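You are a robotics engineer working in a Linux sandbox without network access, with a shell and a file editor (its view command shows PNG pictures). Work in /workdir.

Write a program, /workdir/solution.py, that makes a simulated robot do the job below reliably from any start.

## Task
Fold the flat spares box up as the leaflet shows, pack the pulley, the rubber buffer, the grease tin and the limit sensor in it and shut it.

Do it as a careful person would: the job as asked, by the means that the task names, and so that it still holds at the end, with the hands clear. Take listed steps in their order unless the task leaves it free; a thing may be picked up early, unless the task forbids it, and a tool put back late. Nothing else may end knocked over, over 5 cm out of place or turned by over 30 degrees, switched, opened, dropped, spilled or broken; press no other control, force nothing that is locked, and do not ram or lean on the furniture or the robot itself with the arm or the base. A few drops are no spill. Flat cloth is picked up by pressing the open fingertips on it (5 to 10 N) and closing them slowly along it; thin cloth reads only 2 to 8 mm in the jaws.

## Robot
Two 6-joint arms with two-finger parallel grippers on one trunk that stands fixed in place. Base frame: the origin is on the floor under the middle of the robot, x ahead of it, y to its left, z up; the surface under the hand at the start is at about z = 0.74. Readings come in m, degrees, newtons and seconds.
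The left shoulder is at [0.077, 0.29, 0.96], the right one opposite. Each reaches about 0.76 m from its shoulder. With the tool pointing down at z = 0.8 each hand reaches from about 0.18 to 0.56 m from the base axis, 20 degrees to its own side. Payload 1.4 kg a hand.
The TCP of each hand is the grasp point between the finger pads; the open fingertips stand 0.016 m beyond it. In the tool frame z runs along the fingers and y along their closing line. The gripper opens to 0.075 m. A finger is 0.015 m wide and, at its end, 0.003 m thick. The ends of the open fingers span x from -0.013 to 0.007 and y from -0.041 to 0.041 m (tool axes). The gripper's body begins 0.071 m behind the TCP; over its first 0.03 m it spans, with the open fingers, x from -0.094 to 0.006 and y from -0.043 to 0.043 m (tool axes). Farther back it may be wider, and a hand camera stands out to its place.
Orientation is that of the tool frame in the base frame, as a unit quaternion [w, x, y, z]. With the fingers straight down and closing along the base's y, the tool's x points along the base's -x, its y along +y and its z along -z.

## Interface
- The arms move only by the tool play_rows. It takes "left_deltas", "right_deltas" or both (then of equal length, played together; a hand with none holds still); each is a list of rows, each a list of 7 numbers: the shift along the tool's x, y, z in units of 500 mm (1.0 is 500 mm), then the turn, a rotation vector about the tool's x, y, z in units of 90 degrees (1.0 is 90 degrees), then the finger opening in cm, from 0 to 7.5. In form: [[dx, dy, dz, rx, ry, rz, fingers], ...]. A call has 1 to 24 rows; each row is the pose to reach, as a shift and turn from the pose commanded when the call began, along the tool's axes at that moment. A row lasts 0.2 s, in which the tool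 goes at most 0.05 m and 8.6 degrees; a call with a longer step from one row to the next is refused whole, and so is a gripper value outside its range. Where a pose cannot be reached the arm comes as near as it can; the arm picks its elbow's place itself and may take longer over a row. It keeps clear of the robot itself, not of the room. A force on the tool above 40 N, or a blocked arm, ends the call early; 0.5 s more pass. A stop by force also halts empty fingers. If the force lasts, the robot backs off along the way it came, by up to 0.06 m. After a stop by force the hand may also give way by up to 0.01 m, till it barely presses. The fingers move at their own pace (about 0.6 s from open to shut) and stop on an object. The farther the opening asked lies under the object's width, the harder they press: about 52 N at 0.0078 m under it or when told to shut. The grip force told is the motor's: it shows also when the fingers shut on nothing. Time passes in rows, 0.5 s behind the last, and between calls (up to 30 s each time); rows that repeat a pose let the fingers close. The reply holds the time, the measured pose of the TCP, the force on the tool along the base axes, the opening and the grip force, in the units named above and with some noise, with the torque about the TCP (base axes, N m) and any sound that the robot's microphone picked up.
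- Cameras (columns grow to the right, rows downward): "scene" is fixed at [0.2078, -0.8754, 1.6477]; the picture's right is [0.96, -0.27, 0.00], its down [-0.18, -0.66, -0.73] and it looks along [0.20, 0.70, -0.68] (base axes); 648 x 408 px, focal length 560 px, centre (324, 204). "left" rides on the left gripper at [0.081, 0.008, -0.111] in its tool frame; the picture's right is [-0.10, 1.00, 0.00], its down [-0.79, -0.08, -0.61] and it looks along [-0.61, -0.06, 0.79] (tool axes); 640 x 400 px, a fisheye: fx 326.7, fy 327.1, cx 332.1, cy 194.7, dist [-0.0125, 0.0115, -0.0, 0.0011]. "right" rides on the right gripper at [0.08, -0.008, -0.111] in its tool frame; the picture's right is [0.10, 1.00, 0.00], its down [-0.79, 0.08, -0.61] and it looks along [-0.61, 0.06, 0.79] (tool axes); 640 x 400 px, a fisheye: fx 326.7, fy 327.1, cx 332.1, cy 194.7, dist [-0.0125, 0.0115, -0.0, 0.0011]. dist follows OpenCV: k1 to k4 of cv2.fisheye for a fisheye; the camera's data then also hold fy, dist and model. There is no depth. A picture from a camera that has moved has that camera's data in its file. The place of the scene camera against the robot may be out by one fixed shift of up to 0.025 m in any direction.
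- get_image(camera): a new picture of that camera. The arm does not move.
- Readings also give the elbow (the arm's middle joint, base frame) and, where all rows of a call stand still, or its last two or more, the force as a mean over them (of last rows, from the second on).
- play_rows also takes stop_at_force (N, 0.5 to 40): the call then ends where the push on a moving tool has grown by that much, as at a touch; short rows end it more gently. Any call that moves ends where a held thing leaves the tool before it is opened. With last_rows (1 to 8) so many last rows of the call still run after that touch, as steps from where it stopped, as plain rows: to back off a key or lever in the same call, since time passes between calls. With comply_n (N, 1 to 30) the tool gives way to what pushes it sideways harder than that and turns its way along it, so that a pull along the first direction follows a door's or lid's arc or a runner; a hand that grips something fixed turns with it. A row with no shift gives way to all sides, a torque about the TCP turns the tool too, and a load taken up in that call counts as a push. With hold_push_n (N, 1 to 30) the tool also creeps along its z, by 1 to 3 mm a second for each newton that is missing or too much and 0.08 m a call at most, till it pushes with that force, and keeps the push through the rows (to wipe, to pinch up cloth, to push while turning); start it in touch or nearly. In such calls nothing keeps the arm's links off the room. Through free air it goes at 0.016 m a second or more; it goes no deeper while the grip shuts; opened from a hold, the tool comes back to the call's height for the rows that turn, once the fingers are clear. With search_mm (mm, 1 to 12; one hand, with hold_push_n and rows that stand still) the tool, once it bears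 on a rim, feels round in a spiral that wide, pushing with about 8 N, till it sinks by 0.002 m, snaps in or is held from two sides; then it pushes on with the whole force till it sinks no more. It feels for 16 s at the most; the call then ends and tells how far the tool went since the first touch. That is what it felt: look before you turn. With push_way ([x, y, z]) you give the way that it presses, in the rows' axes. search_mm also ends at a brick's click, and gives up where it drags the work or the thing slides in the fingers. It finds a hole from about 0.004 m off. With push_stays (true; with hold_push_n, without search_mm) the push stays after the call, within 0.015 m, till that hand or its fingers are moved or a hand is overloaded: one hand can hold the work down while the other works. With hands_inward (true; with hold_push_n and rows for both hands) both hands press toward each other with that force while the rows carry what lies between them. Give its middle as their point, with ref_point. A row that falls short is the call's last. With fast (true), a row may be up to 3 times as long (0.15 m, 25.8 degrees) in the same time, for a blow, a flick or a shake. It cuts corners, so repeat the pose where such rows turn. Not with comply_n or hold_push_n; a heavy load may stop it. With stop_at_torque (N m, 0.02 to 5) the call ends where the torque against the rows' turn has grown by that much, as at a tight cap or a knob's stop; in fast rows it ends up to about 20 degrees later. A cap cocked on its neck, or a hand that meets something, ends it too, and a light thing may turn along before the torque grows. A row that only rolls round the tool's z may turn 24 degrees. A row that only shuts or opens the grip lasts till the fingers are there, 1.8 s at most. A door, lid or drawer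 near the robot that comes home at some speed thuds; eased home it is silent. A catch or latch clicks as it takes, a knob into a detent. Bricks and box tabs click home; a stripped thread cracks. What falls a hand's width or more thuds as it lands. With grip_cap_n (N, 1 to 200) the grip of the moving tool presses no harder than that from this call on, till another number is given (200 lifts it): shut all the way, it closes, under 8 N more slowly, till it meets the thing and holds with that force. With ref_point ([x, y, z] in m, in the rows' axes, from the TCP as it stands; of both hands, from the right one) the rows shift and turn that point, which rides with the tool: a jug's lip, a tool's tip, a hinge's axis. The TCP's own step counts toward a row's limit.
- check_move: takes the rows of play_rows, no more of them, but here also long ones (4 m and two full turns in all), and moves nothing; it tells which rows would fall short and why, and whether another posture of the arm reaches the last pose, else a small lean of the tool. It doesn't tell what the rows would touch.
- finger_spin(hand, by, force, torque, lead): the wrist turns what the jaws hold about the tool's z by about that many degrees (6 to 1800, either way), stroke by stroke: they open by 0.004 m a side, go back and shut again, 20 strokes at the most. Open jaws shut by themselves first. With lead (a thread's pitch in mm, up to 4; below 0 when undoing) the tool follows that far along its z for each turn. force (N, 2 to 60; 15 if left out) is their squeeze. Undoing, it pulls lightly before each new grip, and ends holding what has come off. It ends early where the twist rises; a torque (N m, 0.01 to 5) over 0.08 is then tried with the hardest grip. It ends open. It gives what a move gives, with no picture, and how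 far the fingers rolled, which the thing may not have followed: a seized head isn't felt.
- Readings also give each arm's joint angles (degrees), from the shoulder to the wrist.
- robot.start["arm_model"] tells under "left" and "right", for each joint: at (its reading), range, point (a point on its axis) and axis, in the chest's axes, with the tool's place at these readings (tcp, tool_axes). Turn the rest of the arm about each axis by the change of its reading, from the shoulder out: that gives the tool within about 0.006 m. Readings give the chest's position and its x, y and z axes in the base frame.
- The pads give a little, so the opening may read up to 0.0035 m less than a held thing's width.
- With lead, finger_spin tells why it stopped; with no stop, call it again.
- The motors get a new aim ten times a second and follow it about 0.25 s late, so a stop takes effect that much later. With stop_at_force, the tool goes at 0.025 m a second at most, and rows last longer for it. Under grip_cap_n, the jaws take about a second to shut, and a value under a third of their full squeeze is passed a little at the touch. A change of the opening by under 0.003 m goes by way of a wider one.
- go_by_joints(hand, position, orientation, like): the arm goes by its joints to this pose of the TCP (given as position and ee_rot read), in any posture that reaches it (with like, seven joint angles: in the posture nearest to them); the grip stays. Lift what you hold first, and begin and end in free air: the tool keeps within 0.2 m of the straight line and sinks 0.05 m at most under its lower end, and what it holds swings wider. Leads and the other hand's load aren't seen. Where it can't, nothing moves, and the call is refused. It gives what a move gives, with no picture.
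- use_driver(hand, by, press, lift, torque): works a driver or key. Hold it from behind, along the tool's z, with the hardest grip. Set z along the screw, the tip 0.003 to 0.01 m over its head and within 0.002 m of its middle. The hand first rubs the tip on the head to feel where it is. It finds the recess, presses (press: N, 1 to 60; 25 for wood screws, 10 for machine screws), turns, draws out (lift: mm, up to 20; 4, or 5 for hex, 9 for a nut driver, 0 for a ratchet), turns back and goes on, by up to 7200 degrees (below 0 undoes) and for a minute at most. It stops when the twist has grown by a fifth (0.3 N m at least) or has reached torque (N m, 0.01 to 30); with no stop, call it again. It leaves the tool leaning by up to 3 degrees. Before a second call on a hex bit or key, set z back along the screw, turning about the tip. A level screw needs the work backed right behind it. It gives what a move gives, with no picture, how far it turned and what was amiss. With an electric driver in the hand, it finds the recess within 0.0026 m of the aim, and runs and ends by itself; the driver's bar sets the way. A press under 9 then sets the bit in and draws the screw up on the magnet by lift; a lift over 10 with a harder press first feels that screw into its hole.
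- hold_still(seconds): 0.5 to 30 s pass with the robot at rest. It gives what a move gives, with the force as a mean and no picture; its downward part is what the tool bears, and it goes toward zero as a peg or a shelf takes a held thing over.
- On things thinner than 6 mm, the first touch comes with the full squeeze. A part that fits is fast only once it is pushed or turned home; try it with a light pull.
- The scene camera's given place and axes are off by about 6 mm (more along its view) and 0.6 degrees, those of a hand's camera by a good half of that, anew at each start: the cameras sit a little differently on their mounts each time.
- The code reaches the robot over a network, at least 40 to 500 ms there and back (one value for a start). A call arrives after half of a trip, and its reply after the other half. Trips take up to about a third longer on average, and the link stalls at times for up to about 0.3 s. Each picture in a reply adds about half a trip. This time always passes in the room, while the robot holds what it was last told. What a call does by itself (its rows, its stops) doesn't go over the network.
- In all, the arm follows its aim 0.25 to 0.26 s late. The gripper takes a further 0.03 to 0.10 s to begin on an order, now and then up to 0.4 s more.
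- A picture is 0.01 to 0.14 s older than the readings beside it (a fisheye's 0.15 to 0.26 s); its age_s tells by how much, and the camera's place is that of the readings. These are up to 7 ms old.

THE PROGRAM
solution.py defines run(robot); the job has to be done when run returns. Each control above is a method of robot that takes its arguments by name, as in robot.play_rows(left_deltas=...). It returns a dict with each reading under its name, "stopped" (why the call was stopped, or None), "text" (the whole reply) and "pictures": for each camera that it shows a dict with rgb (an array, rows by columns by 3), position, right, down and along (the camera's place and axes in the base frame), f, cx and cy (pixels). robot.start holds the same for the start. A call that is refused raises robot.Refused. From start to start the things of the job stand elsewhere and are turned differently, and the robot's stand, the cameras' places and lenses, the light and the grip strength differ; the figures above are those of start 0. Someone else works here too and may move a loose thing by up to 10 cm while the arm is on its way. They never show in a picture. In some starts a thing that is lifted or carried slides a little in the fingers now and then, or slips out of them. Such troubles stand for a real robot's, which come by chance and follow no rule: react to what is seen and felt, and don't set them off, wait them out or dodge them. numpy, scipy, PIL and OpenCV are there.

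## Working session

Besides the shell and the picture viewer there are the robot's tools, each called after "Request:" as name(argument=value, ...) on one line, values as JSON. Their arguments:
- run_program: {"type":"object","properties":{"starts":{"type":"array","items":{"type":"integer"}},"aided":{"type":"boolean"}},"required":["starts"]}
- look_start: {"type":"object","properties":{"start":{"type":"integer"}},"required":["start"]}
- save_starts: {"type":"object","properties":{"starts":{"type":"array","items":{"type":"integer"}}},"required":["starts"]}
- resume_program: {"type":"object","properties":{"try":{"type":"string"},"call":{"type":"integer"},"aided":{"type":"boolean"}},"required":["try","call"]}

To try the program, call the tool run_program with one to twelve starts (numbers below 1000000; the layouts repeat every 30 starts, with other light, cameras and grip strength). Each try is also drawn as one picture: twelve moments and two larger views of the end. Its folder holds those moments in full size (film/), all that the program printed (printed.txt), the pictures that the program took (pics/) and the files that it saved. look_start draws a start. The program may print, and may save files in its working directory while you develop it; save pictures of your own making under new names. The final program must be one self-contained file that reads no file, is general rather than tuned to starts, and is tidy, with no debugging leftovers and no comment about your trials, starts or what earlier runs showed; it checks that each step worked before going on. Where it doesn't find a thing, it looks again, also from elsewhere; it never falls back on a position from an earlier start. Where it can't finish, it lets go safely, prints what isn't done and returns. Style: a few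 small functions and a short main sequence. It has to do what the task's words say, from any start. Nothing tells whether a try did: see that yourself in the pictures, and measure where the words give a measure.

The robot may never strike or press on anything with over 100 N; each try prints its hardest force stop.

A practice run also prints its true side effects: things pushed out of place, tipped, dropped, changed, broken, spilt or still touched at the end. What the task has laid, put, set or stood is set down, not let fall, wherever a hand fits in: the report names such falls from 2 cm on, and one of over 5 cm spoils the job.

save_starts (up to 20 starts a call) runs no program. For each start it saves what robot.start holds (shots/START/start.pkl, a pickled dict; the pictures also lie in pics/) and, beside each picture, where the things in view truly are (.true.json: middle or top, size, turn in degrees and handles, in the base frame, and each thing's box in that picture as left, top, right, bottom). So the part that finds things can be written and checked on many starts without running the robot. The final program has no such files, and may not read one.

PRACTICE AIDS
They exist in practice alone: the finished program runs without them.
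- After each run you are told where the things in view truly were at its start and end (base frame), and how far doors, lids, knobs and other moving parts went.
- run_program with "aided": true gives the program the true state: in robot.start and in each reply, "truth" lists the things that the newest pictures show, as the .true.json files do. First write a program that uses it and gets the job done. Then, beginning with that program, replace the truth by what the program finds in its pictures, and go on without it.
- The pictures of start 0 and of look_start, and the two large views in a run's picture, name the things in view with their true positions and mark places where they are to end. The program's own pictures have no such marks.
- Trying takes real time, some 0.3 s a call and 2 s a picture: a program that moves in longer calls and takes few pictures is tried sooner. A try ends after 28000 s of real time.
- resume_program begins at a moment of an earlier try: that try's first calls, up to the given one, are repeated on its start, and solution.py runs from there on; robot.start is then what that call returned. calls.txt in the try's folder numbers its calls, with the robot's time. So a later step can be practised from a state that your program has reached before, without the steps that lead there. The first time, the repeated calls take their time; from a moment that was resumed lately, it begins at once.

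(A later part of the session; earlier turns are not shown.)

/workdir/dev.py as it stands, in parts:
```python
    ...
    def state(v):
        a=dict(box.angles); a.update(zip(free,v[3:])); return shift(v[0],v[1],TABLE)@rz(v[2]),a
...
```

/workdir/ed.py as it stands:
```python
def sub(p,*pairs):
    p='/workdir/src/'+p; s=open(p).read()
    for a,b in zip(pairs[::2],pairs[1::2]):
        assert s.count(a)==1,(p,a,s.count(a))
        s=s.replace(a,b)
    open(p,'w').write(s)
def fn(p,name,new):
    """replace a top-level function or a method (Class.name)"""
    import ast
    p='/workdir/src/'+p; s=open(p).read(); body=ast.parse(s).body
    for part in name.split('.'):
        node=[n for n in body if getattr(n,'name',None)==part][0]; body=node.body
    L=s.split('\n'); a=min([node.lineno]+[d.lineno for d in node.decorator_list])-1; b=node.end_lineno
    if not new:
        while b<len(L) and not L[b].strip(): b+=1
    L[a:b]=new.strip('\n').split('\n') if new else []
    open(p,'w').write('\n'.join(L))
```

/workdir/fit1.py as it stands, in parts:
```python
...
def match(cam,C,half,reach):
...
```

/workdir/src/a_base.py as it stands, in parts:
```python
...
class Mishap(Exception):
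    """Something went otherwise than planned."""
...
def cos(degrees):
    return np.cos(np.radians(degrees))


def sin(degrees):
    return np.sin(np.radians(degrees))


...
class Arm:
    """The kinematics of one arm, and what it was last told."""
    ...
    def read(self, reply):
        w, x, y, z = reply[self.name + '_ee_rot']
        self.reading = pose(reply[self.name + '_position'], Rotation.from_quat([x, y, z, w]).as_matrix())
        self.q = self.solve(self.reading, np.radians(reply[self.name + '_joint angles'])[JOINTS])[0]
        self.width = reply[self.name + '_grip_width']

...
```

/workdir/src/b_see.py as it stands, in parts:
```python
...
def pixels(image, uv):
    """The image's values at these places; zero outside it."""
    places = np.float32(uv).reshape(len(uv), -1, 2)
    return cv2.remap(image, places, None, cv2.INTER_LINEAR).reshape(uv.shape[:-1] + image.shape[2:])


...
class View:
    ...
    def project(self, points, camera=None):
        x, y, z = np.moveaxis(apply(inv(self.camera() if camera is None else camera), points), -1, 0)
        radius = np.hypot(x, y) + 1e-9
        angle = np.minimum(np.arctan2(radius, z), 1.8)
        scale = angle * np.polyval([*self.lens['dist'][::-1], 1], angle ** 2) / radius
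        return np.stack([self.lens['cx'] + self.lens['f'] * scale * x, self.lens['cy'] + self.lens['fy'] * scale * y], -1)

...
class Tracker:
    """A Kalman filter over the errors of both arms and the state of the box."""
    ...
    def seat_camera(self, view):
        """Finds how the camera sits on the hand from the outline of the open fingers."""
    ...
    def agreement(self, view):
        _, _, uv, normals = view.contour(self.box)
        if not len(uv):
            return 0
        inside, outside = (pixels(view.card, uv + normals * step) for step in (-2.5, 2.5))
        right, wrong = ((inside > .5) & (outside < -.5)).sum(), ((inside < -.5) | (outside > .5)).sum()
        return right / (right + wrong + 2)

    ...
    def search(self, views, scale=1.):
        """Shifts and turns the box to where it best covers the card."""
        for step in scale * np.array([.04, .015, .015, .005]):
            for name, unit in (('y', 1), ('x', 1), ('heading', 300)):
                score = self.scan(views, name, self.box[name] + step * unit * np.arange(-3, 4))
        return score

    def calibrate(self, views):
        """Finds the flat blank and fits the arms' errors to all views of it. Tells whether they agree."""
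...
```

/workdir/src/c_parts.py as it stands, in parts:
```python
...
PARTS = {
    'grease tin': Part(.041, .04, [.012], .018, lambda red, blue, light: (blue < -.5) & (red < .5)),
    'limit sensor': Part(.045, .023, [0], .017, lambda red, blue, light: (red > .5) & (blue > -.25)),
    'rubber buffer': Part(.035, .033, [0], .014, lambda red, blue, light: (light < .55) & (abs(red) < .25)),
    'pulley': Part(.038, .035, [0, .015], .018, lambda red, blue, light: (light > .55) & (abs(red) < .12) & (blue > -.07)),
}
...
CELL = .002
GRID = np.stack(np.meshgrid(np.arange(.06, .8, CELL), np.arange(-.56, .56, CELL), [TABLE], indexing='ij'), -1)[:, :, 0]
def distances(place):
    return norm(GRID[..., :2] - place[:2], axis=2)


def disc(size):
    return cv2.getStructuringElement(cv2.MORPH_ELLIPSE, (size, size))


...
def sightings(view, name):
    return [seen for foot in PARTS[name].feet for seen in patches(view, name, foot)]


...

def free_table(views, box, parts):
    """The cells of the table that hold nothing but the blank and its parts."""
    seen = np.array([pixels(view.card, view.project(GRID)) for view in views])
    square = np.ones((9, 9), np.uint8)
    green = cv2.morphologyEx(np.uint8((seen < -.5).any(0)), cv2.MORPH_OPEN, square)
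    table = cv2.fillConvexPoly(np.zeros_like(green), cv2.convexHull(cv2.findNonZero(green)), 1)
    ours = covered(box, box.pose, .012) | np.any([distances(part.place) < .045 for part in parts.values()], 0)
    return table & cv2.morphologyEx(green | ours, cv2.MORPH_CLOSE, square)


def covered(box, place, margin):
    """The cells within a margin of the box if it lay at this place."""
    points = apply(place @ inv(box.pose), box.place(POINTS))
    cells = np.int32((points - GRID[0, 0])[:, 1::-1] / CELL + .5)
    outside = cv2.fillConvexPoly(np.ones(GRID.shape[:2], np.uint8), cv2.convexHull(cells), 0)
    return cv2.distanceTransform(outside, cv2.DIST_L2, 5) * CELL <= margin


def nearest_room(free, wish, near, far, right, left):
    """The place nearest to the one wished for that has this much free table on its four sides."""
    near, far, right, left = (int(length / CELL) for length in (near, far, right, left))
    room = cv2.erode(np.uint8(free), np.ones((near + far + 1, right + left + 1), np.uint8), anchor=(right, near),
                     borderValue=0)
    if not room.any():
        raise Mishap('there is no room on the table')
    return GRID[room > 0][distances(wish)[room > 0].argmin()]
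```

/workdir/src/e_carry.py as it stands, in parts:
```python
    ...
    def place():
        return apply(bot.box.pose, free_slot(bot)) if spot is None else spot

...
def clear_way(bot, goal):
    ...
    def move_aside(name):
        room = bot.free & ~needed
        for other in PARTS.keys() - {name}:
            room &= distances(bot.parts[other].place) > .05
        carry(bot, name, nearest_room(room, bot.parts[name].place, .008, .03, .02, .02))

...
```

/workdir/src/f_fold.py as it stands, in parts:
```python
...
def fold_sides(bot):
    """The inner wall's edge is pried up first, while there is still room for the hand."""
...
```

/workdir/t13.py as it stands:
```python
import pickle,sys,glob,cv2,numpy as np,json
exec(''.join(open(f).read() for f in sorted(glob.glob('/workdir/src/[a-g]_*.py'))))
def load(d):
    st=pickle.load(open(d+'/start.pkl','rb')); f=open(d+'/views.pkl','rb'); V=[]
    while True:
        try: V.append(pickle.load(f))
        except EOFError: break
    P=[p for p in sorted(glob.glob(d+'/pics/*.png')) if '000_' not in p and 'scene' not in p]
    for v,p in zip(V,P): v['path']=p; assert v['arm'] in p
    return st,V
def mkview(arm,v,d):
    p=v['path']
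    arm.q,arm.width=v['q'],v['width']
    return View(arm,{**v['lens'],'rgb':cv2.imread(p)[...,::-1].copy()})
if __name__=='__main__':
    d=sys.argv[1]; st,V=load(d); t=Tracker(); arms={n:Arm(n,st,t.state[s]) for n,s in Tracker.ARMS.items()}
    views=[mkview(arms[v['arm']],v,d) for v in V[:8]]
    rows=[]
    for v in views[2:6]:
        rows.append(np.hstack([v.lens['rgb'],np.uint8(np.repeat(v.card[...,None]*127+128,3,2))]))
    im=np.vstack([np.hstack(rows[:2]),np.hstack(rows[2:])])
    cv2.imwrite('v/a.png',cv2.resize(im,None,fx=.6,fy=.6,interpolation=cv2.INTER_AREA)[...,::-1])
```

View /workdir/v/a.png

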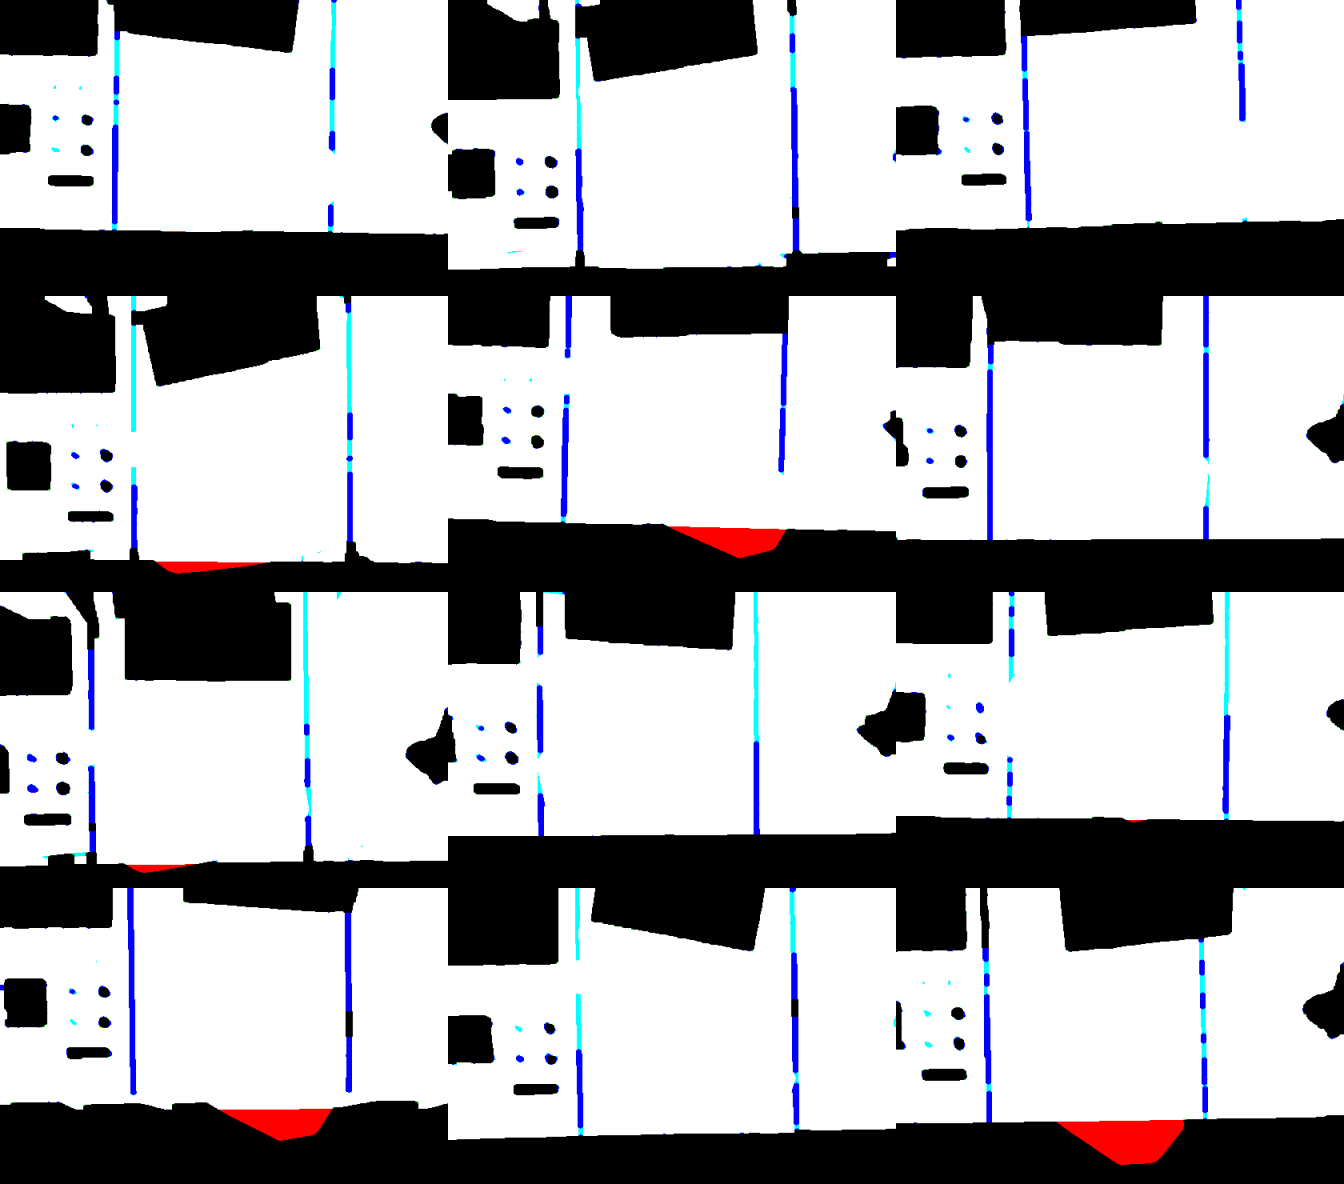

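```bash
cd /workdir && cat > /tmp/e4.py <<'E'
from ed import *
fn('c_parts.py','free_table','''def free_table(views, box, parts):
    """The cells of the table that hold nothing but its yellow tape, the blank and the parts."""
    green, tape = np.zeros((2, *GRID.shape[:2]), np.uint8)
    for view in views:
        uv = view.project(GRID)
        colours = pixels(view.rgb, uv)
        green |= pixels(view.card, uv) < -.5
        tape |= (colours[..., 2] < .6 * colours[..., 1] - 5) & (colours[..., 0] < 1.4 * colours[..., 1])
    green = cv2.morphologyEx(green, cv2.MORPH_OPEN, disc(9))
    tape = cv2.dilate(cv2.morphologyEx(tape, cv2.MORPH_OPEN, np.ones((21, 1), np.uint8)), disc(11))
    table = cv2.fillConvexPoly(np.zeros_like(green), cv2.convexHull(cv2.findNonZero(green)), 1)
    ours = covered(box, box.pose, .012) | np.any([distances(part.place) < .045 for part in parts.values()], 0)
    return table & cv2.morphologyEx(green | tape | ours, cv2.MORPH_CLOSE, disc(3))
''')
fn('c_parts.py','nearest_room','''def room_in(free, near, far, right, left):
    """The cells that have this much free table on their four sides."""
    near, far, right, left = (int(length / CELL) for length in (near, far, right, left))
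    return cv2.erode(np.uint8(free), np.ones((near + far + 1, right + left + 1), np.uint8), anchor=(right, near),
                     borderValue=0) > 0


def nearest_room(free, wish, *margins):
    """The place nearest to the one wished for that has these margins of free table."""
    room = room_in(free, *margins)
    if not room.any():
        raise Mishap('there is no room on the table')
    return GRID[room][distances(wish)[room].argmin()]
''')
sub('e_carry.py',"room = bot.free & ~needed","room = room_in(bot.free, .026, 0, .02, .02) & ~needed")
E
PYTHONPATH=. python3 /tmp/e4.py; cat > t17.py <<'E'
from t13 import *
from multiprocessing import Pool
np.set_printoptions(precision=3,suppress=True,linewidth=200)
def one(d):
    st,V=load(d); t=Tracker(); arms={n:Arm(n,st,t.state[s]) for n,s in Tracker.ARMS.items()}
    views=[mkview(arms[v['arm']],v,d) for v in V[:8]]
    for v in views[2:6]: t.seat_camera(v)
    ok=t.calibrate(views); T={k:x for v in V[:8] for k,x in v['truth'].items()}
    g=t.box.state[:2]-T['flat spares box']['centre'][:2]; parts={}
    out=[]
    for n in PARTS:
        s=[x for v in views for x in sightings(v,n)]
        if s: parts[n]=max(s,key=lambda s:s.score)
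        out.append((len(s),s and int(1000*norm(parts[n].place[:2]-T[n]['centre'][:2]-g)),sum(norm(x.place[:2]-T[n]['centre'][:2]-g)>.025 for x in s)))
    free=free_table(views,t.box,parts)
    goal=nearest_room(free & (GRID[..., 0] > .18), np.array([.352, .03]), .14, .12, .3, .195)
    print(d[5:],ok,np.median([t.agreement(v) for v in views]).round(2),[tuple(int(x or 0) for x in o) for o in out],goal[:2],'old',pickle.load(open(d+'/fold_sides.pkl','rb'))['station'][:2,3] if glob.glob(d+'/fold_sides.pkl') else '')
    return free[::-1,::-1]*255
if __name__=='__main__':
    cv2.setNumThreads(1)
    D=[d for r in sys.argv[1:] for d in sorted(glob.glob(f'runs/{r}_*'))]
    ims=[one(d) for d in D]
    while len(ims)%4: ims.append(ims[0]*0)
    im=np.vstack([np.hstack(ims[i:i+4]) for i in range(0,len(ims),4)])
    cv2.imwrite('v/a.png',cv2.resize(im,None,fx=.55,fy=.55,interpolation=cv2.INTER_AREA))
E
time python3 t17.py 098 091
```

```text
098_start21 True 0.98 [(7, 2, 0), (2, 4, 0), (3, 3, 0), (6, 3, 0)] [0.366 0.03 ] old [0.352 0.037]
098_start30 True 0.98 [(7, 6, 0), (3, 3, 0), (6, 3, 0), (8, 1, 0)] [0.352 0.03 ] old [0.353 0.031]
098_start31 True 0.99 [(7, 7, 0), (3, 10, 0), (3, 5, 0), (6, 5, 0)] [0.384 0.03 ] old [0.387 0.028]
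098_start32 True 0.98 [(6, 0, 0), (6, 3, 0), (6, 0, 0), (5, 2, 0)] [0.352 0.03 ] old [0.355 0.03 ]
098_start36 True 0.98 [(2, 7, 0), (4, 6, 0), (2, 7, 0), (8, 4, 0)] [0.372 0.03 ] old 
098_start37 True 0.95 [(5, 0, 0), (4, 8, 0), (5, 1, 0), (4, 3, 0)] [0.352 0.03 ] old [0.351 0.031]
098_start39 True 0.96 [(6, 2, 0), (5, 2, 0), (6, 6, 0), (2, 4, 0)] [0.352 0.03 ] old [0.345 0.038]
098_start40 True 0.99 [(4, 1, 0), (4, 4, 0), (5, 1, 0), (2, 1, 0)] [0.352 0.03 ] old [0.354 0.036]
098_start41 True 0.98 [(3, 3, 0), (4, 3, 0), (4, 1, 0), (5, 0, 1)] [0.378 0.03 ] old [0.378 0.026]
098_start49 True 0.98 [(2, 6, 0), (4, 4, 0), (4, 4, 0), (3, 2, 0)] [0.404 0.03 ] old 
098_start59 True 0.98 [(2, 3, 0), (4, 9, 0), (3, 5, 0), (5, 2, 0)] [0.352 0.03 ] old [0.359 0.032]
098_start8 True 0.98 [(7, 5, 0), (4, 7, 0), (2, 3, 0), (5, 2, 0)] [0.364 0.03 ] old [0.359 0.032]
091_start1 True 0.98 [(6, 7, 0), (3, 13, 0), (3, 3, 0), (6, 8, 0)] [0.384 0.03 ] old [0.384 0.027]
091_start15 True 0.98 [(2, 2, 0), (4, 4, 0), (1, 0, 0), (8, 2, 0)] [0.352 0.03 ] old [0.355 0.034]
091_start19 True 0.99 [(2, 6, 0), (4, 3, 0), (4, 2, 0), (3, 2, 0)] [0.404 0.03 ] old [0.401 0.025]
091_start20 True 0.99 [(4, 0, 0), (5, 2, 0), (3, 0, 0), (4, 1, 0)] [0.368 0.03 ] old [0.366 0.033]
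091_start21 True 0.98 [(7, 2, 0), (2, 4, 0), (3, 3, 0), (6, 2, 0)] [0.364 0.03 ] old [0.352 0.037]
091_start22 True 0.98 [(3, 2, 0), (3, 0, 0), (3, 4, 0), (3, 3, 0)] [0.352 0.03 ] old [0.345 0.035]
091_start25 False 0.0 [(6, 352, 6), (3, 354, 3), (6, 353, 6), (8, 356, 8)] [ 0.554 -0.25 ] old [0.38  0.026]
091_start27 True 0.96 [(6, 2, 0), (5, 5, 0), (7, 3, 0), (9, 2, 0)] [0.352 0.03 ] old [0.35  0.033]
091_start29 True 0.98 [(2, 4, 0), (6, 13, 0), (3, 5, 0), (5, 3, 0)] [0.352 0.03 ] old [0.357 0.032]
091_start3 True 0.98 [(3, 6, 0), (3, 5, 0), (6, 5, 0), (2, 6, 0)] [0.374 0.03 ] old [0.378 0.03 ]
091_start5 True 0.98 [(2, 10, 0), (6, 8, 0), (4, 6, 0), (6, 4, 0)] [0.352 0.03 ] old [0.356 0.032]
091_start8 True 0.98 [(7, 5, 0), (4, 7, 0), (2, 3, 0), (6, 2, 0)] [0.364 0.03 ] old [0.355 0.035]
real	1m48.522s
user	2m16.783s
sys	0m3.226s
```

View /workdir/v/a.png

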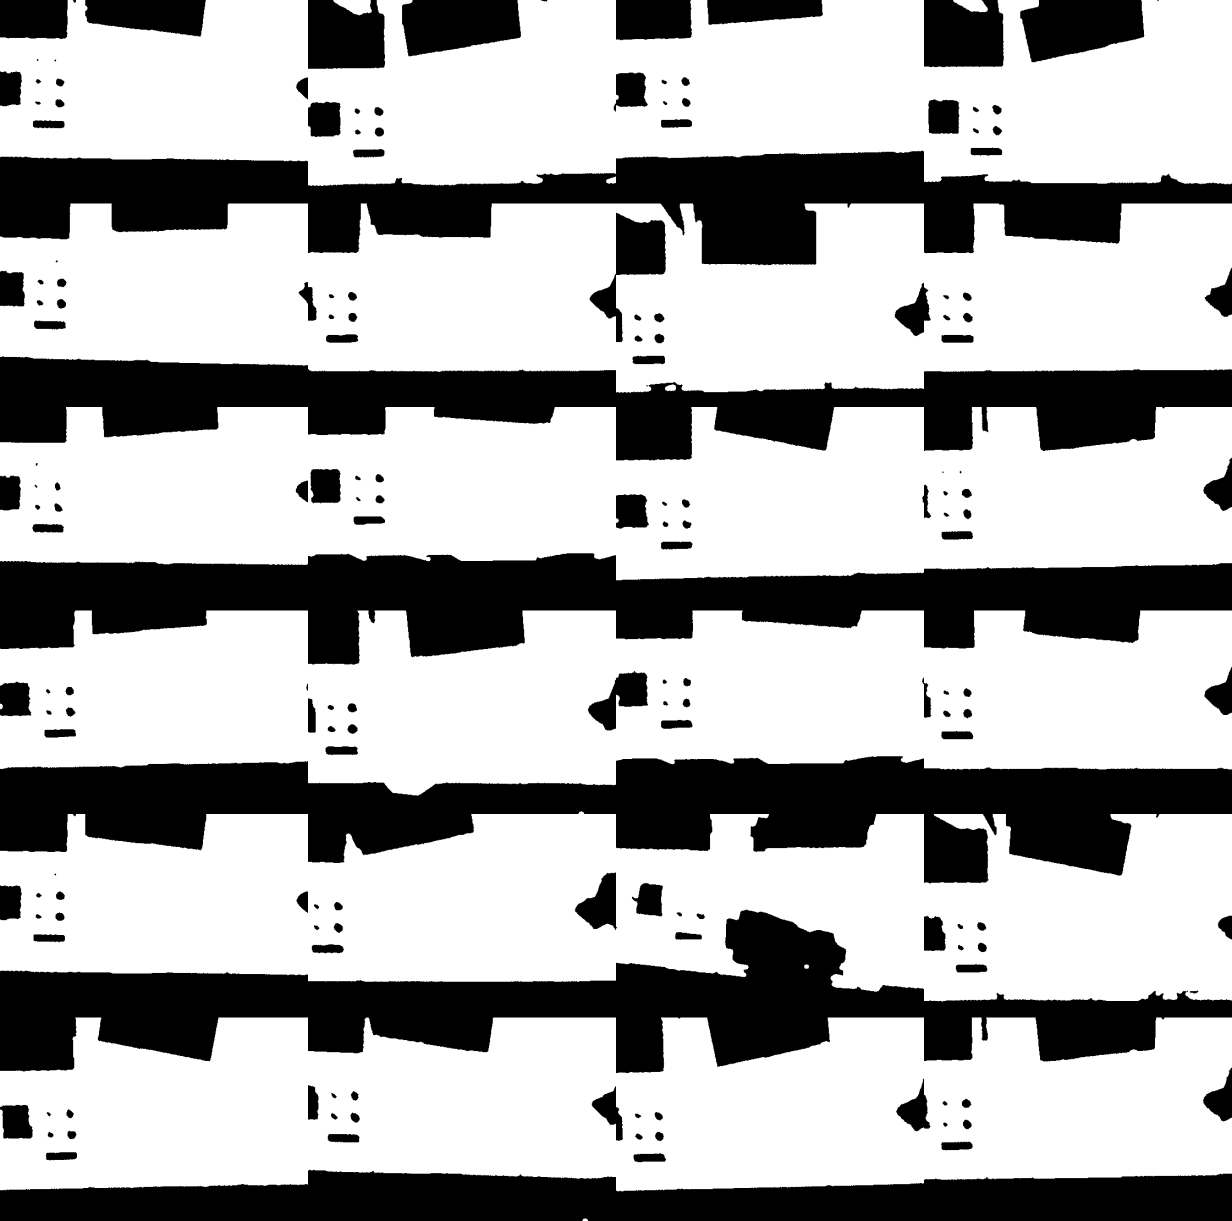

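```bash
cd /workdir && head -3 runs/091_start25/out.txt | cut -c1-200; ./show.sh 98 'xxxx' 49 | cut -c1-2500; python3 - <<'E'
from t13 import *
d='runs/098_start49'; st,V=load(d)
ims=[cv2.imread(v['path']) for v in V[:2]]
d='runs/091_start25'; st,V=load(d)
ims+=[cv2.imread(v['path']) for v in V[:2]]
cv2.imwrite('v/a.png',np.vstack([np.hstack(ims[:2]),np.hstack(ims[2:])]))
E
```

```text
12 gauge [2 -8 -1] {'tin': (array([-4, -4]), 0.66), 'sensor': (array([-2, -3]), 0.51), 'buffer': (array([-2, -3]), 0.58), 'pulley': (array([2, -6]), 0.59)} edge 0.22
12 == SAVE survey [357 -19 -8] cpu 7
17 pick grease tin right lean15 w40.0 err [-3 -2]
== 098_start49
12 == SAVE survey [398 10 -32] cpu 5
15 pick limit sensor None err [12 -4]; 21 ! resync left; 22 drag_blank 0.98 d[-16 -4 -2]  ; 24 ! resync right; 31 ! resync left; 34 ! resync right; 48 pry inner=7(-0+11); 57 pry inner=13(0+16); 71 pry FS=12(10); 73 ! resync left; 79 sweep FS=17(7); 89 pry FS=17(14); 96 sweep FS=18(9); 100 ! resync left; 106 sweep FS=25(8); 110 ! resync left; 116 sweep FS=26(8); 116 MISHAP the far side is not up; 129 recover True [0.99, 0.99, 0.99, 0.9, 0.98, 0.98] [-1 3 -0]; 136 ! resync left; 142 sweep FS=26(7); 146 ! resync left; 152 sweep FS=26(7); 156 ! resync left; 162 sweep FS=25(7); 166 ! resync left; 172 sweep FS=27(7); 172 MISHAP the far side is not up; 185 recover True [0.99, 0.99, 0.99, 0.98, 0.98, 0.98] [0 3 0]; 192 ! resync left; 192 ! sweep stopped (left hand): 54N; 200 sweep 0.98 d[-7 -0 -1]  FS=9(7); 202 ! resync left; 205 ! resync left; 205 ! sweep stopped (left hand): 70N; 207 ! sweep left reach 3: joint 3 at its end (1 is at the shoulder); short by 0.005 m and 1.0 degrees); 207 ! sweep stopped in row 4 (left hand): the arm was blocked; the commanded pose is now the measured one; 207 MISHAP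 a move was stopped; 210 ! let_go stopped in row 13 (left hand): the arm was blocked; the commanded pose is now the measured one; 210 MISHAP a move was stopped; 211 ! let_go stopped in row 4 (left hand): the arm was blocked; the commanded pose is now the measured one; 211 MISHAP a move was stopped; 211 UNFINISHED a move was stopped; 215 ! resync left; 217 ! resync right
```

View /workdir/v/a.png

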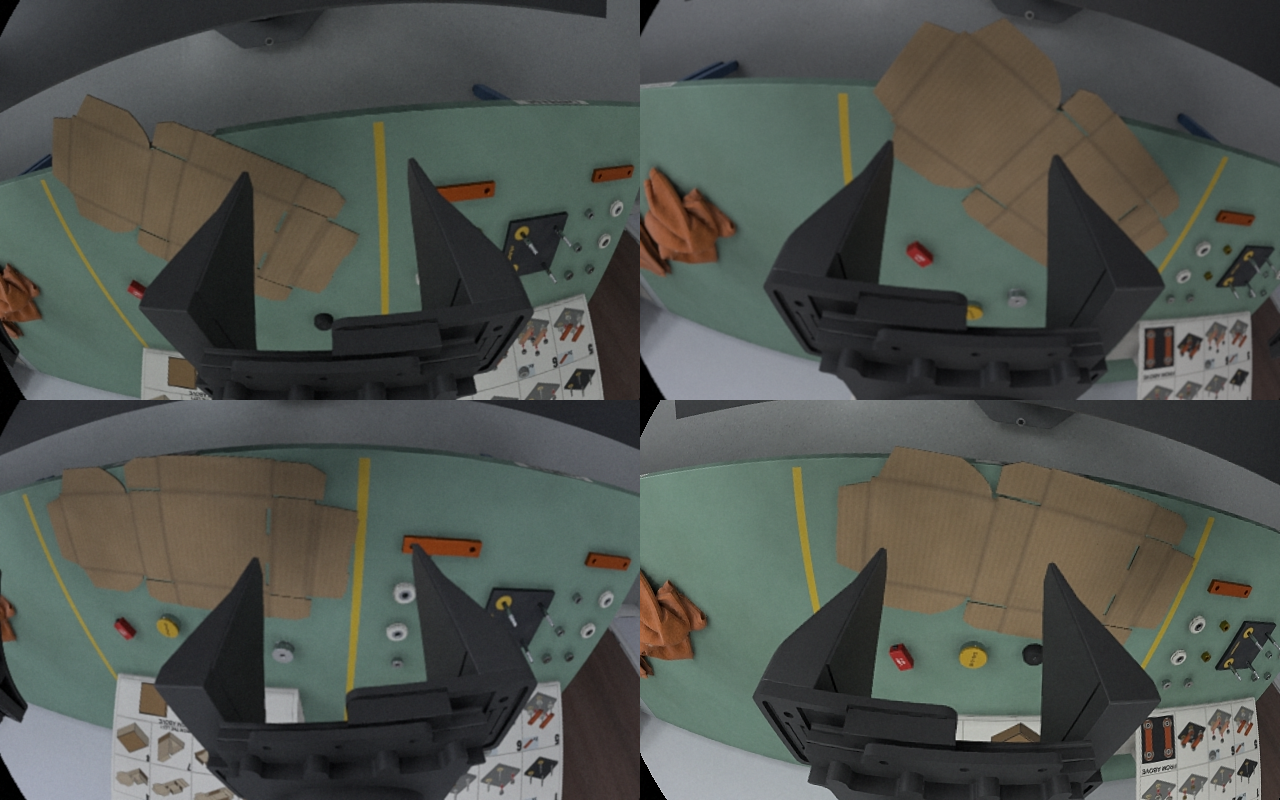

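```bash
cd /workdir && cat > t19.py <<'E'
from t13 import *
np.set_printoptions(precision=3,suppress=True,linewidth=200)
d=sys.argv[1]
st,V=load(d); t=Tracker(); arms={n:Arm(n,st,t.state[s]) for n,s in Tracker.ARMS.items()}
views=[mkview(arms[v['arm']],v,d) for v in V[:8]]
for v in views[2:6]: t.seat_camera(v)
print(V[0]['truth']['flat spares box']['centre'],V[0]['truth']['flat spares box']['yaw'])
for heading in range(-180, 180, 60):
    t.box.state[:3] = .35 - .06 * sin(heading), .06 * cos(heading), heading
    print(heading,t.search(views[:4]),t.box.state[:3])
im=np.vstack([np.hstack([np.uint8(v.card*127+128) for v in views[i:i+2]]) for i in (0,2)])
cv2.imwrite('v/a.png',cv2.resize(im,None,fx=.7,fy=.7,interpolation=cv2.INTER_AREA))
E
python3 t19.py runs/091_start25
```

```text
[0.355, -0.011, 0.741] 173.0
-180 136008.0 [   0.32    -0.125 -186.   ]
-120 136665.0 [   0.327   -0.125 -184.5  ]
-60 136582.0 [ 0.352 -0.01  -6.   ]
0 136335.0 [ 0.33  -0.005 -1.5  ]
60 121786.0 [0.293 0.    6.   ]
120 128178.0 [  0.278  -0.115 159.   ]
```

View /workdir/v/a.png

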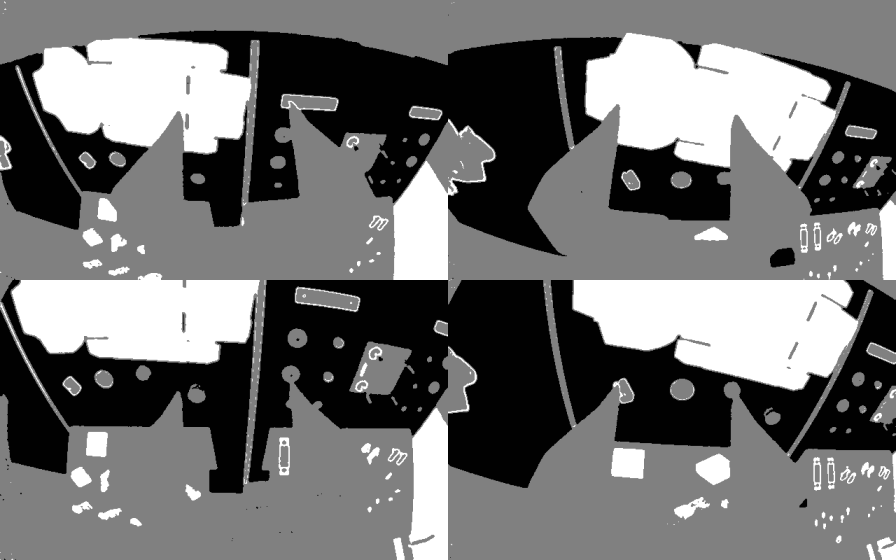

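```bash
cd /workdir && grep -E "^(18[5-9]|19[0-9]|20[0-9]|21[0-1]|7[1-9]) " runs/098_start49/det.txt | sed -E 's/ +/ /g; s/want\[[^]]*\]//g; s/\| [rR] .*//' | cut -c1-190; grep -n -E "go_by" runs/098_start49/calls.txt | tail -6 | cut -c1-330
```

```text
71 pry l 0.99 d[-3 0 1] FS=12(10) e[4 1 -0] 
72 sweep | L [106 40 36] lag[-6 4 -2] w50.4 F[-11 4 2]  
73 ! resync left
74 sweep | L [84 39 12] lag[4 6 -4] w50.4 F[0 0 4]  
75 sweep | L [35 43 37] lag[11 1 1] w50.4 F[10 -4 -2]  
76 sweep | L [3 46 22] lag[12 -1 4] w50.4 F[8 -3 -2]  
77 sweep | L [13 49 13] lag[4 -4 6] w50.4 F[-1 0 3]  
78 sweep | L [61 45 77] lag[-2 -1 0] w50.4 F[-11 3 -0]  
79 sweep l 0.97 d[1 -2 -1] FS=17(7) e[4 3 -0] 
185 recover True [0.99, 0.99, 0.99, 0.98, 0.98, 0.98] [0 3 0]
186 hold_down | l [57 204 189] lag[1 -2 1] w75.0 F[-3 1 -0]  
187 hold_down r 0.98 d[0 0 -1] 
188 hold_down | l [59 205 189] lag[1 -2 1] w75.0 F[-2 0 1]  
189 lift_edge | L [96 77 41] lag[0 1 2] w59.9 F[1 -1 2]  
190 lift_edge l 0.99 d[-4 1 1] FS=9(7) 
191 sweep | L [110 38 35] lag[-9 6 -3] w50.4 F[-5 2 2]  
192 ! resync left
192 ! sweep stopped (left hand): the force on the tool passed its limit at 54 N (the readings are from after the stop); the commanded pose is now the measured one
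193 sweep | L [106 22 25] lag[-17 22 -20] w49.8 F[8 -3 -1]  
194 sweep | L [59 25 51] lag[-14 20 -13] w49.8 F[10 -3 -2]  
195 sweep | L [28 23 33] lag[-13 22 -8] w49.8 F[9 -4 -2]  
196 sweep | L [25 19 35] lag[-12 26 -10] w49.8 F[-4 3 -0]  
197 sweep | L [19 18 34] lag[-8 28 -9] w49.8 F[2 -0 1]  
198 sweep | L [21 22 22] lag[-8 24 -4] w49.8 F[-2 1 2]  
199 sweep | L [81 28 94] lag[-22 16 -17] w49.8 F[-11 5 -0]  
200 sweep l 0.98 d[-7 -0 -1] FS=9(7) 
201 lift_edge | L [116 67 62] lag[-19 11 -19] w59.6 F[-2 1 3]  
202 ! resync left
203 lift_edge l 0.98 d[-4 -1 1] FS=11(7) e[6 1 1] 
204 sweep | L [108 43 30] lag[-8 1 3] w49.8 F[-5 3 8]  
205 ! resync left
205 ! sweep stopped (left hand): the force on the tool passed its limit at 70 N (the readings are from after the stop); the commanded pose is now the measured one
206 sweep | L [103 34 13] lag[-14 10 -7] w49.8 F[-3 1 -4]  
207 ! sweep left hand out of reach, approached as far as the arm can: row 3 (row 3: joint 3 at its end (1 is at the shoulder); short by 0.005 m and 1.0 degrees)
207 ! sweep stopped in row 4 (left hand): the arm was blocked; the commanded pose is now the measured one
207 MISHAP a move was stopped
208 let_go | L [94 35 25] lag[-2 1 -1] w49.8 F[-8 4 -4]  
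209 let_go | L [83 41 80] lag[9 -5 7] w57.7 F[-4 2 -3]  
210 ! let_go stopped in row 13 (left hand): the arm was blocked; the commanded pose is now the measured one
210 MISHAP a move was stopped
211 ! let_go stopped in row 4 (left hand): the arm was blocked; the commanded pose is now the measured one
211 MISHAP a move was stopped
211 UNFINISHED a move was stopped
166:166 304.2 s go_by_joints
192:192 358.7 s go_by_joints
202:202 377.8 s go_by_joints
205:205 382.1 s go_by_joints
215:215 403.1 s go_by_joints
217:217 406.5 s go_by_joints
```

```bash
cd /workdir && grep -E "^(27[0-9]|28[01]) " runs/098_start30/det.txt | sed -E 's/ +/ /g; s/want\[[^]]*\]//g' | cut -c1-200; echo; ./show.sh 98 'resync|heard' 39 | sed -n 3,6p | cut -c1-900;  grep -E "^(12[89]|13[0-8]) " runs/098_start39/det.txt | sed -E 's/ +/ /g; s/want\[[^]]*\]//g' | cut -c1-200; python3 - <<'E'
from t13 import *
d='runs/098_start39'; st,V=load(d)
ims=[cv2.imread(v['path']) for v in V if 128<v['call']<=138][-2:]
d='runs/098_start30'; st,V=load(d)
ims+=[cv2.imread(v['path']) for v in V if 270<v['call']<=284][:2]
cv2.imwrite('v/a.png',np.vstack([np.hstack(ims[:2]),np.hstack(ims[2:])]))
E
```

```text
270 slide_box | L [-1 74 26] lag[1 -1 -1] w40.1 F[-0 2 3]  | r [-34 -351 200] lag[1 1 -0] w49.9 F[2 1 -1] 
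271 slide_box | L [0 74 24] lag[-0 -1 1] w9.1 F[-2 1 2]  | r [-33 -351 200] lag[1 1 -0] w49.9 F[2 1 -1] 
272 slide_box | L [-14 -36 25] lag[0 -0 -0] w9.1 F[-5 3 1]  | r [-33 -351 200] lag[0 1 -0] w49.9 F[2 1 -1] 
273 crease_back_ear | l [-0 73 25] lag[0 0 -0] w9.1 F[-5 2 2]  | R [36 -103 76] lag[3 1 0] w0.0 F[0 -1 3] 
274 crease_back_ear r 0.99 d[-4 -6 -2] NBE=67(25) 
275 crease_back_ear | l [-3 69 25] lag[-1 -1 -0] w9.1 F[-1 3 1]  | R [62 -39 27] lag[-1 5 -1] w0.0 F[-8 -5 7] 
276 crease_back_ear | l [-3 68 25] lag[-1 0 -0] w9.1 F[-0 2 2]  | R [31 -69 76] lag[-0 0 0] w0.0 F[-0 -0 -4] 
277 crease_back_ear r 0.98 d[-2 3 0] FBE=88(91) NBE=67(25) 
278 crease_back_ear | l [1 72 25] lag[-1 1 -0] w9.1 F[0 1 1]  | R [-42 -107 76] lag[-1 -0 -1] w0.0 F[-6 -1 0] 
279 crease_back_ear r 0.99 d[-0 -1 1] NBE=67(25) 
280 ! crease_back_ear stopped in row 5 (right hand): the force on the tool passed its limit at 44 N (the readings are from after the stop); the commanded pose is now the measured one
280 MISHAP a move was stopped
281 let_go | L [-1 73 25] lag[1 0 0] w9.1 F[-2 3 2]  | R [-47 -106 41] lag[1 1 -0] w0.1 F[4 1 -2] 

17 pick grease tin left lean20 w39.9 err [-1 -0]; 25 pick limit sensor left lean5 w43.9 err [-4 -1]; 33 pick rubber buffer right lean5 w32.7 err [4 8]; 38 ! drag_blank left reach 4:  the robot's body; short by 0.004 m and 0.0 degrees); 44 drag_blank 0.97 d[15 -16 -0] e[3 -9 -1] ; 61 pry inner=11(-0+14); 76 pry 0.96 d[7 -1 -1] e[-1 -9 -1] FS=6(9); 85 pry FS=14(18); 94 sweep FS=83(82) FFE=0(-10) FBE=0(-10); 96 lift_edge FBE=0(-10) NS=2(0); 107 pry FBE=0(-10) NS=9(8); 116 sweep FBE=-0(-10) NS=82(81) NFE=1(-8) NBE=-1(-8); 117 == SAVE fold_sides [347 36 2] cpu 9
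120 hold_down FFE=-0(-10) FBE=-0(-10) NFE=1(-8) NBE=-1(-8); 123 push_ear FFE=-0(-10) FBE=-1(-10) NFE=1(-8); 126 push_ear FS=75(77) FFE=-0(-10) FBE=74(73) NFE=1(-8) NBE=-1(-8); 128 push_ear FFE=-0(-10) NFE=1(-8) NBE=-1(-8); 131 push_ear FFE=-0(-10) NS=78(81) NFE=0(-8) NBE=70(32); 135 hold_down FFE=-0(-10) NBE=70(32); 138 push_ear LOST 0.20 d[-0 0 -0] e[3 -4 0] FFE=-0(-10) NFE=0(-8) NBE=70(32); 138 MISHAP the box is not where it should be; 151 recover True [0.98, 0.99, 0.98, 0.94, 0.97, 0.96] inner=8(14) NBE=69(32) [4 -6 0]; 154 hold_down inner=7(-0+14) NBE=69(32); 159 hold_down inner=8(-0+14) NBE=69(32); 162 push_ear inner=6(-0+14) NBE=69(32); 165 push_ear inner=6(-0+14) FS=78(77) FFE=74(74) NBE=69(32); 167 push_ear inner=8(-0+14) NBE=69(32); 170 push_ear inner=8(0+14) NS=76(75) NFE=68(70) NBE=68(32); 170 == SAVE fold_ears [349 31 1] cpu 18
172 raise_front_wall inner=9(0+14) NBE=68(32); 176 raise_front_wall front=22(26) inner=49(5+42) NBE=68(32); 189 ! roll_inner_wall stopped in row 3 (left hand): the held thing left the tool; the commanded pose is now the measured one; 194 press_ridge inner=180(54+120) NBE=68(32); 224 inspect front=92(89) NBE=68(32); 224 == SAVE fold_front [350 37 -1] cpu 20
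227 slide_box NBE=68(32); 232 release_wall NBE=67(32); 237 lift_edge Fwing=1(0) NBE=67(32); 246 pry Fwing=12(14) NBE=67(32); 253 sweep Fwing=89(91) NBE=67(32); 255 lift_edge NBE=67(32) Nwing=-0(0); 265 pry NBE=67(32) Nwing=10(11); 272 sweep NBE=67(32) Nwing=92(91); 274 lift_edge flap=1(0) NBE=67(32); 283 pry flap=10(12) NBE=67(32); 289 sweep flap=54(54) NBE=66(32); 291 == SAVE fold_lid_flaps [344 107 1] cpu 24
128 push_ear r 0.88 d[-0 -1 0] FFE=-0(-10) NFE=1(-8) NBE=-1(-8) e[4 -6 -1] 
129 push_ear | l [-5 57 1] lag[4 -3 -0] w0.0 F[0 2 17]  | R [-64 -102 26] lag[20 52 -1] w0.0 F[-1 -20 21] 
130 push_ear | l [-5 57 1] lag[4 -3 -1] w0.0 F[-1 1 17]  | R [-38 -84 84] lag[1 0 1] w0.0 F[-0 1 -4] 
131 push_ear r 0.85 d[0 1 -0] FFE=-0(-10) NS=78(81) NFE=0(-8) NBE=70(32) e[4 -7 0] 
132 let_up | L [3 71 69] lag[-4 2 0] w0.0 F[0 -1 -3]  | r [-38 -83 85] lag[1 0 1] w0.0 F[-1 1 -2] 
133 hold_base | L [92 121 90] lag[-2 -1 -0] w0.0 F[-9 2 1]  | r [-38 -83 85] lag[1 0 1] w0.0 F[-1 1 -4] 
134 hold_down | l [91 121 90] lag[-1 -1 -0] w0.0 F[-8 2 -0]  | R [-1 -48 70] lag[1 -1 0] w0.0 F[1 -0 3] 
135 hold_down r 0.88 d[1 -4 0] FFE=-0(-10) NBE=70(32) e[3 -4 0] 
136 hold_down | l [92 118 90] lag[-1 -1 -0] w0.0 F[-6 2 0]  | R [-3 -35 1] lag[3 2 -2] w0.0 F[2 0 22] 
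137 push_ear | L [102 110 69] lag[1 -1 1] w0.0 F[-3 0 1]  | r [-3 -35 1] lag[3 2 -2] w0.0 F[2 1 22] 
138 push_ear l LOST 0.20 d[-0 0 -0] FFE=-0(-10) NFE=0(-8) NBE=70(32) e[3 -4 0] 
138 MISHAP the box is not where it should be
```

View /workdir/v/a.png

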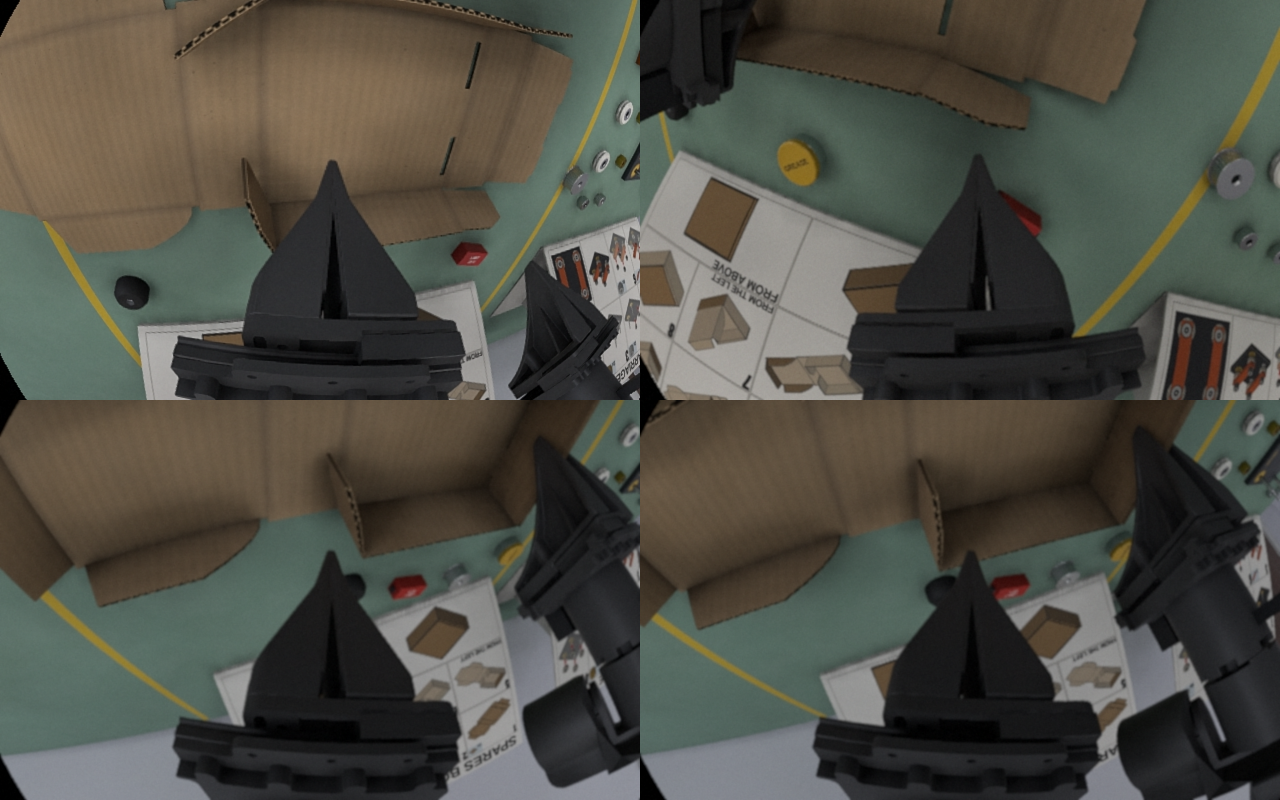

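```bash
cd /workdir && python3 - <<'E'
import glob,re
for d in sorted(glob.glob('runs/098_*')+glob.glob('runs/091_*')):
    L=open(d+'/det.txt').read().split('\n'); out=[]
    for i,l in enumerate(L):
        if ' push_ear |' in l and i>1 and re.match(r'\d+ push_ear [lr] ',L[i-1]):
            m=re.search(r'\| [LR] \[(.*?)\] lag\[(.*?)\] w\S+ F\[(.*?)\]',l)
            nxt=[x for x in L[i:i+6] if re.match(r'\d+ push_ear [lr] ',x)]
            out.append(f"[{' '.join(m[2].split())}|{' '.join(m[3].split())}]")
    print(d[5:],*out[:5])
E
grep -E "push_ear" runs/098_start30/det.txt | sed -E 's/ +/ /g; s/want\[[^]]*\]//g' | cut -c1-170 | head -10
```

```text
091_start1 [-0 5 0|-8 -7 4] [1 1 3|-3 -2 1] [2 -1 -0|-5 -5 2] [-1 -4 -0|-7 6 3] [-0 -1 2|2 -0 2]
091_start15 [-0 5 -2|-7 -7 3] [3 2 4|5 2 -1] [2 5 0|-5 -6 3] [-0 -5 0|-6 5 3] [-0 -2 0|3 0 -1]
091_start19 [-1 5 0|-8 -7 3] [0 1 1|-3 -2 2] [2 0 -0|0 -1 2] [-1 -7 1|-8 7 4] [-1 -2 1|3 -1 1]
091_start20 [-0 5 -1|-7 -7 3] [1 2 1|-4 -2 3] [1 -1 -0|-4 -5 2] [-0 -4 -0|-7 6 3] [2 -1 0|-3 2 2]
091_start21 [-1 3 -0|-7 -7 3] [1 -0 3|-0 1 0] [1 0 0|-3 -4 2] [-1 -3 1|-6 5 3] [0 -1 2|2 0 0]
091_start22 [2 7 1|-5 -8 4] [0 2 1|1 2 1] [1 -0 -0|-3 -6 2] [0 -2 -1|-7 4 2] [1 -2 -1|-2 2 2]
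091_start25 [-1 5 -1|-6 -7 3] [1 0 2|3 0 1] [1 -2 -0|-2 -3 2] [-1 -3 -0|-8 5 2] [1 -1 1|2 0 1]
091_start27 [-0 5 0|-5 -8 3] [1 2 2|2 1 0] [2 1 -1|-3 -5 2] [-0 -4 0|-7 5 2] [2 -1 1|-1 1 2]
091_start29 [0 4 -0|-7 -7 4] [1 2 0|-4 -3 2] [2 1 -0|-4 -5 2] [-0 -4 -0|-7 5 3] [1 -1 1|5 -2 -2]
091_start3 [0 3 -1|-7 -7 3] [0 0 1|1 0 0] [2 4 1|-5 -6 2] [-1 -5 -1|-8 5 3] [-1 -1 3|-4 3 0]
091_start5 [-0 5 1|-6 -7 3] [-2 -0 1|-1 -0 3] [1 1 -1|-4 -5 2] [0 -3 0|-7 5 3] [1 0 1|-3 1 3]
091_start8 [0 7 0|-2 -5 4] [2 1 1|-0 -2 2] [1 0 0|-3 -5 2] [-1 -3 -0|-7 5 3] [2 -3 1|1 1 1]
098_start21 [-1 4 -0|-6 -7 3] [0 1 -0|1 1 1] [2 -0 -0|-4 -5 2] [0 -5 1|-6 5 3] [1 -1 1|1 1 2]
098_start30 [-1 5 -0|-7 -7 4] [-0 1 -0|0 0 3] [24 50 -2|4 -16 21] [0 -5 -0|-3 5 3] [1 -1 1|4 -1 0]
098_start31 [-0 4 -0|-7 -6 3] [-0 2 1|1 -1 2] [1 1 -0|-3 -3 2] [-1 -3 -1|-6 5 3] [2 -1 1|1 -0 2]
098_start32 [-0 5 -1|-7 -7 3] [1 1 2|-1 -0 -0] [1 -0 -1|-3 -3 2] [-0 -4 -0|-6 6 3] [1 -2 1|3 -1 -0]
098_start36
098_start37 [-0 4 -1|-6 -7 3] [2 2 -0|1 1 1] [3 1 1|-4 -4 2] [-0 -4 -1|-6 5 3] [-0 -3 1|5 -2 -1]
098_start39 [0 6 0|-5 -6 3] [1 1 2|4 2 0] [20 52 -1|-1 -20 21] [0 -4 0|-6 6 3] [2 -1 2|1 -1 1]
098_start40 [-0 4 0|-7 -7 3] [2 -0 2|0 0 3] [4 2 1|-4 -5 2] [0 -5 -0|-6 6 3] [-0 -1 -1|0 0 2]
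098_start41 [-0 4 -2|-6 -7 2] [-1 2 -0|-0 -2 2] [1 2 0|-4 -5 2] [-2 -2 -0|-8 5 2] [1 -2 3|2 -0 -0]
098_start49
098_start59 [-0 4 -1|-6 -7 3] [0 1 0|2 1 1] [2 -0 -0|-4 -5 2] [0 -3 0|-7 5 3] [1 -2 1|6 -1 -2]
098_start8 [-0 5 -1|-6 -7 4] [-1 1 -0|1 -0 3] [3 0 0|-4 -5 2] [-1 -4 -1|-7 5 3] [1 -1 2|-4 2 1]
140 push_ear | l [-2 60 0] lag[2 -2 -0] w0.0 F[-2 1 13]  | R [98 -109 70] lag[0 0 0] w0.0 F[-10 -3 1] 
141 push_ear r 0.89 d[2 -3 -0] FFE=-1(-9) FBE=-1(-9) NFE=1(-10) 
142 push_ear | l [-1 57 0] lag[2 -3 0] w0.0 F[-1 1 14]  | R [45 -56 25] lag[-1 5 -0] w0.0 F[-7 -7 4] 
143 push_ear | l [-1 57 0] lag[2 -3 0] w0.0 F[-1 1 14]  | R [37 -84 84] lag[0 1 2] w0.0 F[0 1 -4] 
144 push_ear r 0.97 d[0 3 0] FS=74(76) FFE=-1(-9) FBE=76(75) NFE=1(-10) NBE=-0(-10) 
145 push_ear | l [-1 59 0] lag[2 -3 0] w0.0 F[-2 0 14]  | R [-99 -110 69] lag[-0 1 -0] w0.0 F[0 0 3] 
146 push_ear r 0.85 d[-0 -2 0] FFE=-1(-9) NFE=0(-10) NBE=-0(-10) 
147 push_ear | l [-2 60 0] lag[2 -6 0] w0.0 F[-0 2 15]  | R [-68 -101 27] lag[24 50 -2] w0.0 F[4 -16 21] 
148 push_ear | l [-2 60 0] lag[2 -6 0] w0.0 F[0 1 15]  | R [-37 -83 86] lag[-0 -0 -0] w0.0 F[0 0 -4] 
149 push_ear r 0.85 d[2 -2 -0] FFE=-1(-9) NS=80(82) NFE=0(-10) NBE=70(25) 
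```

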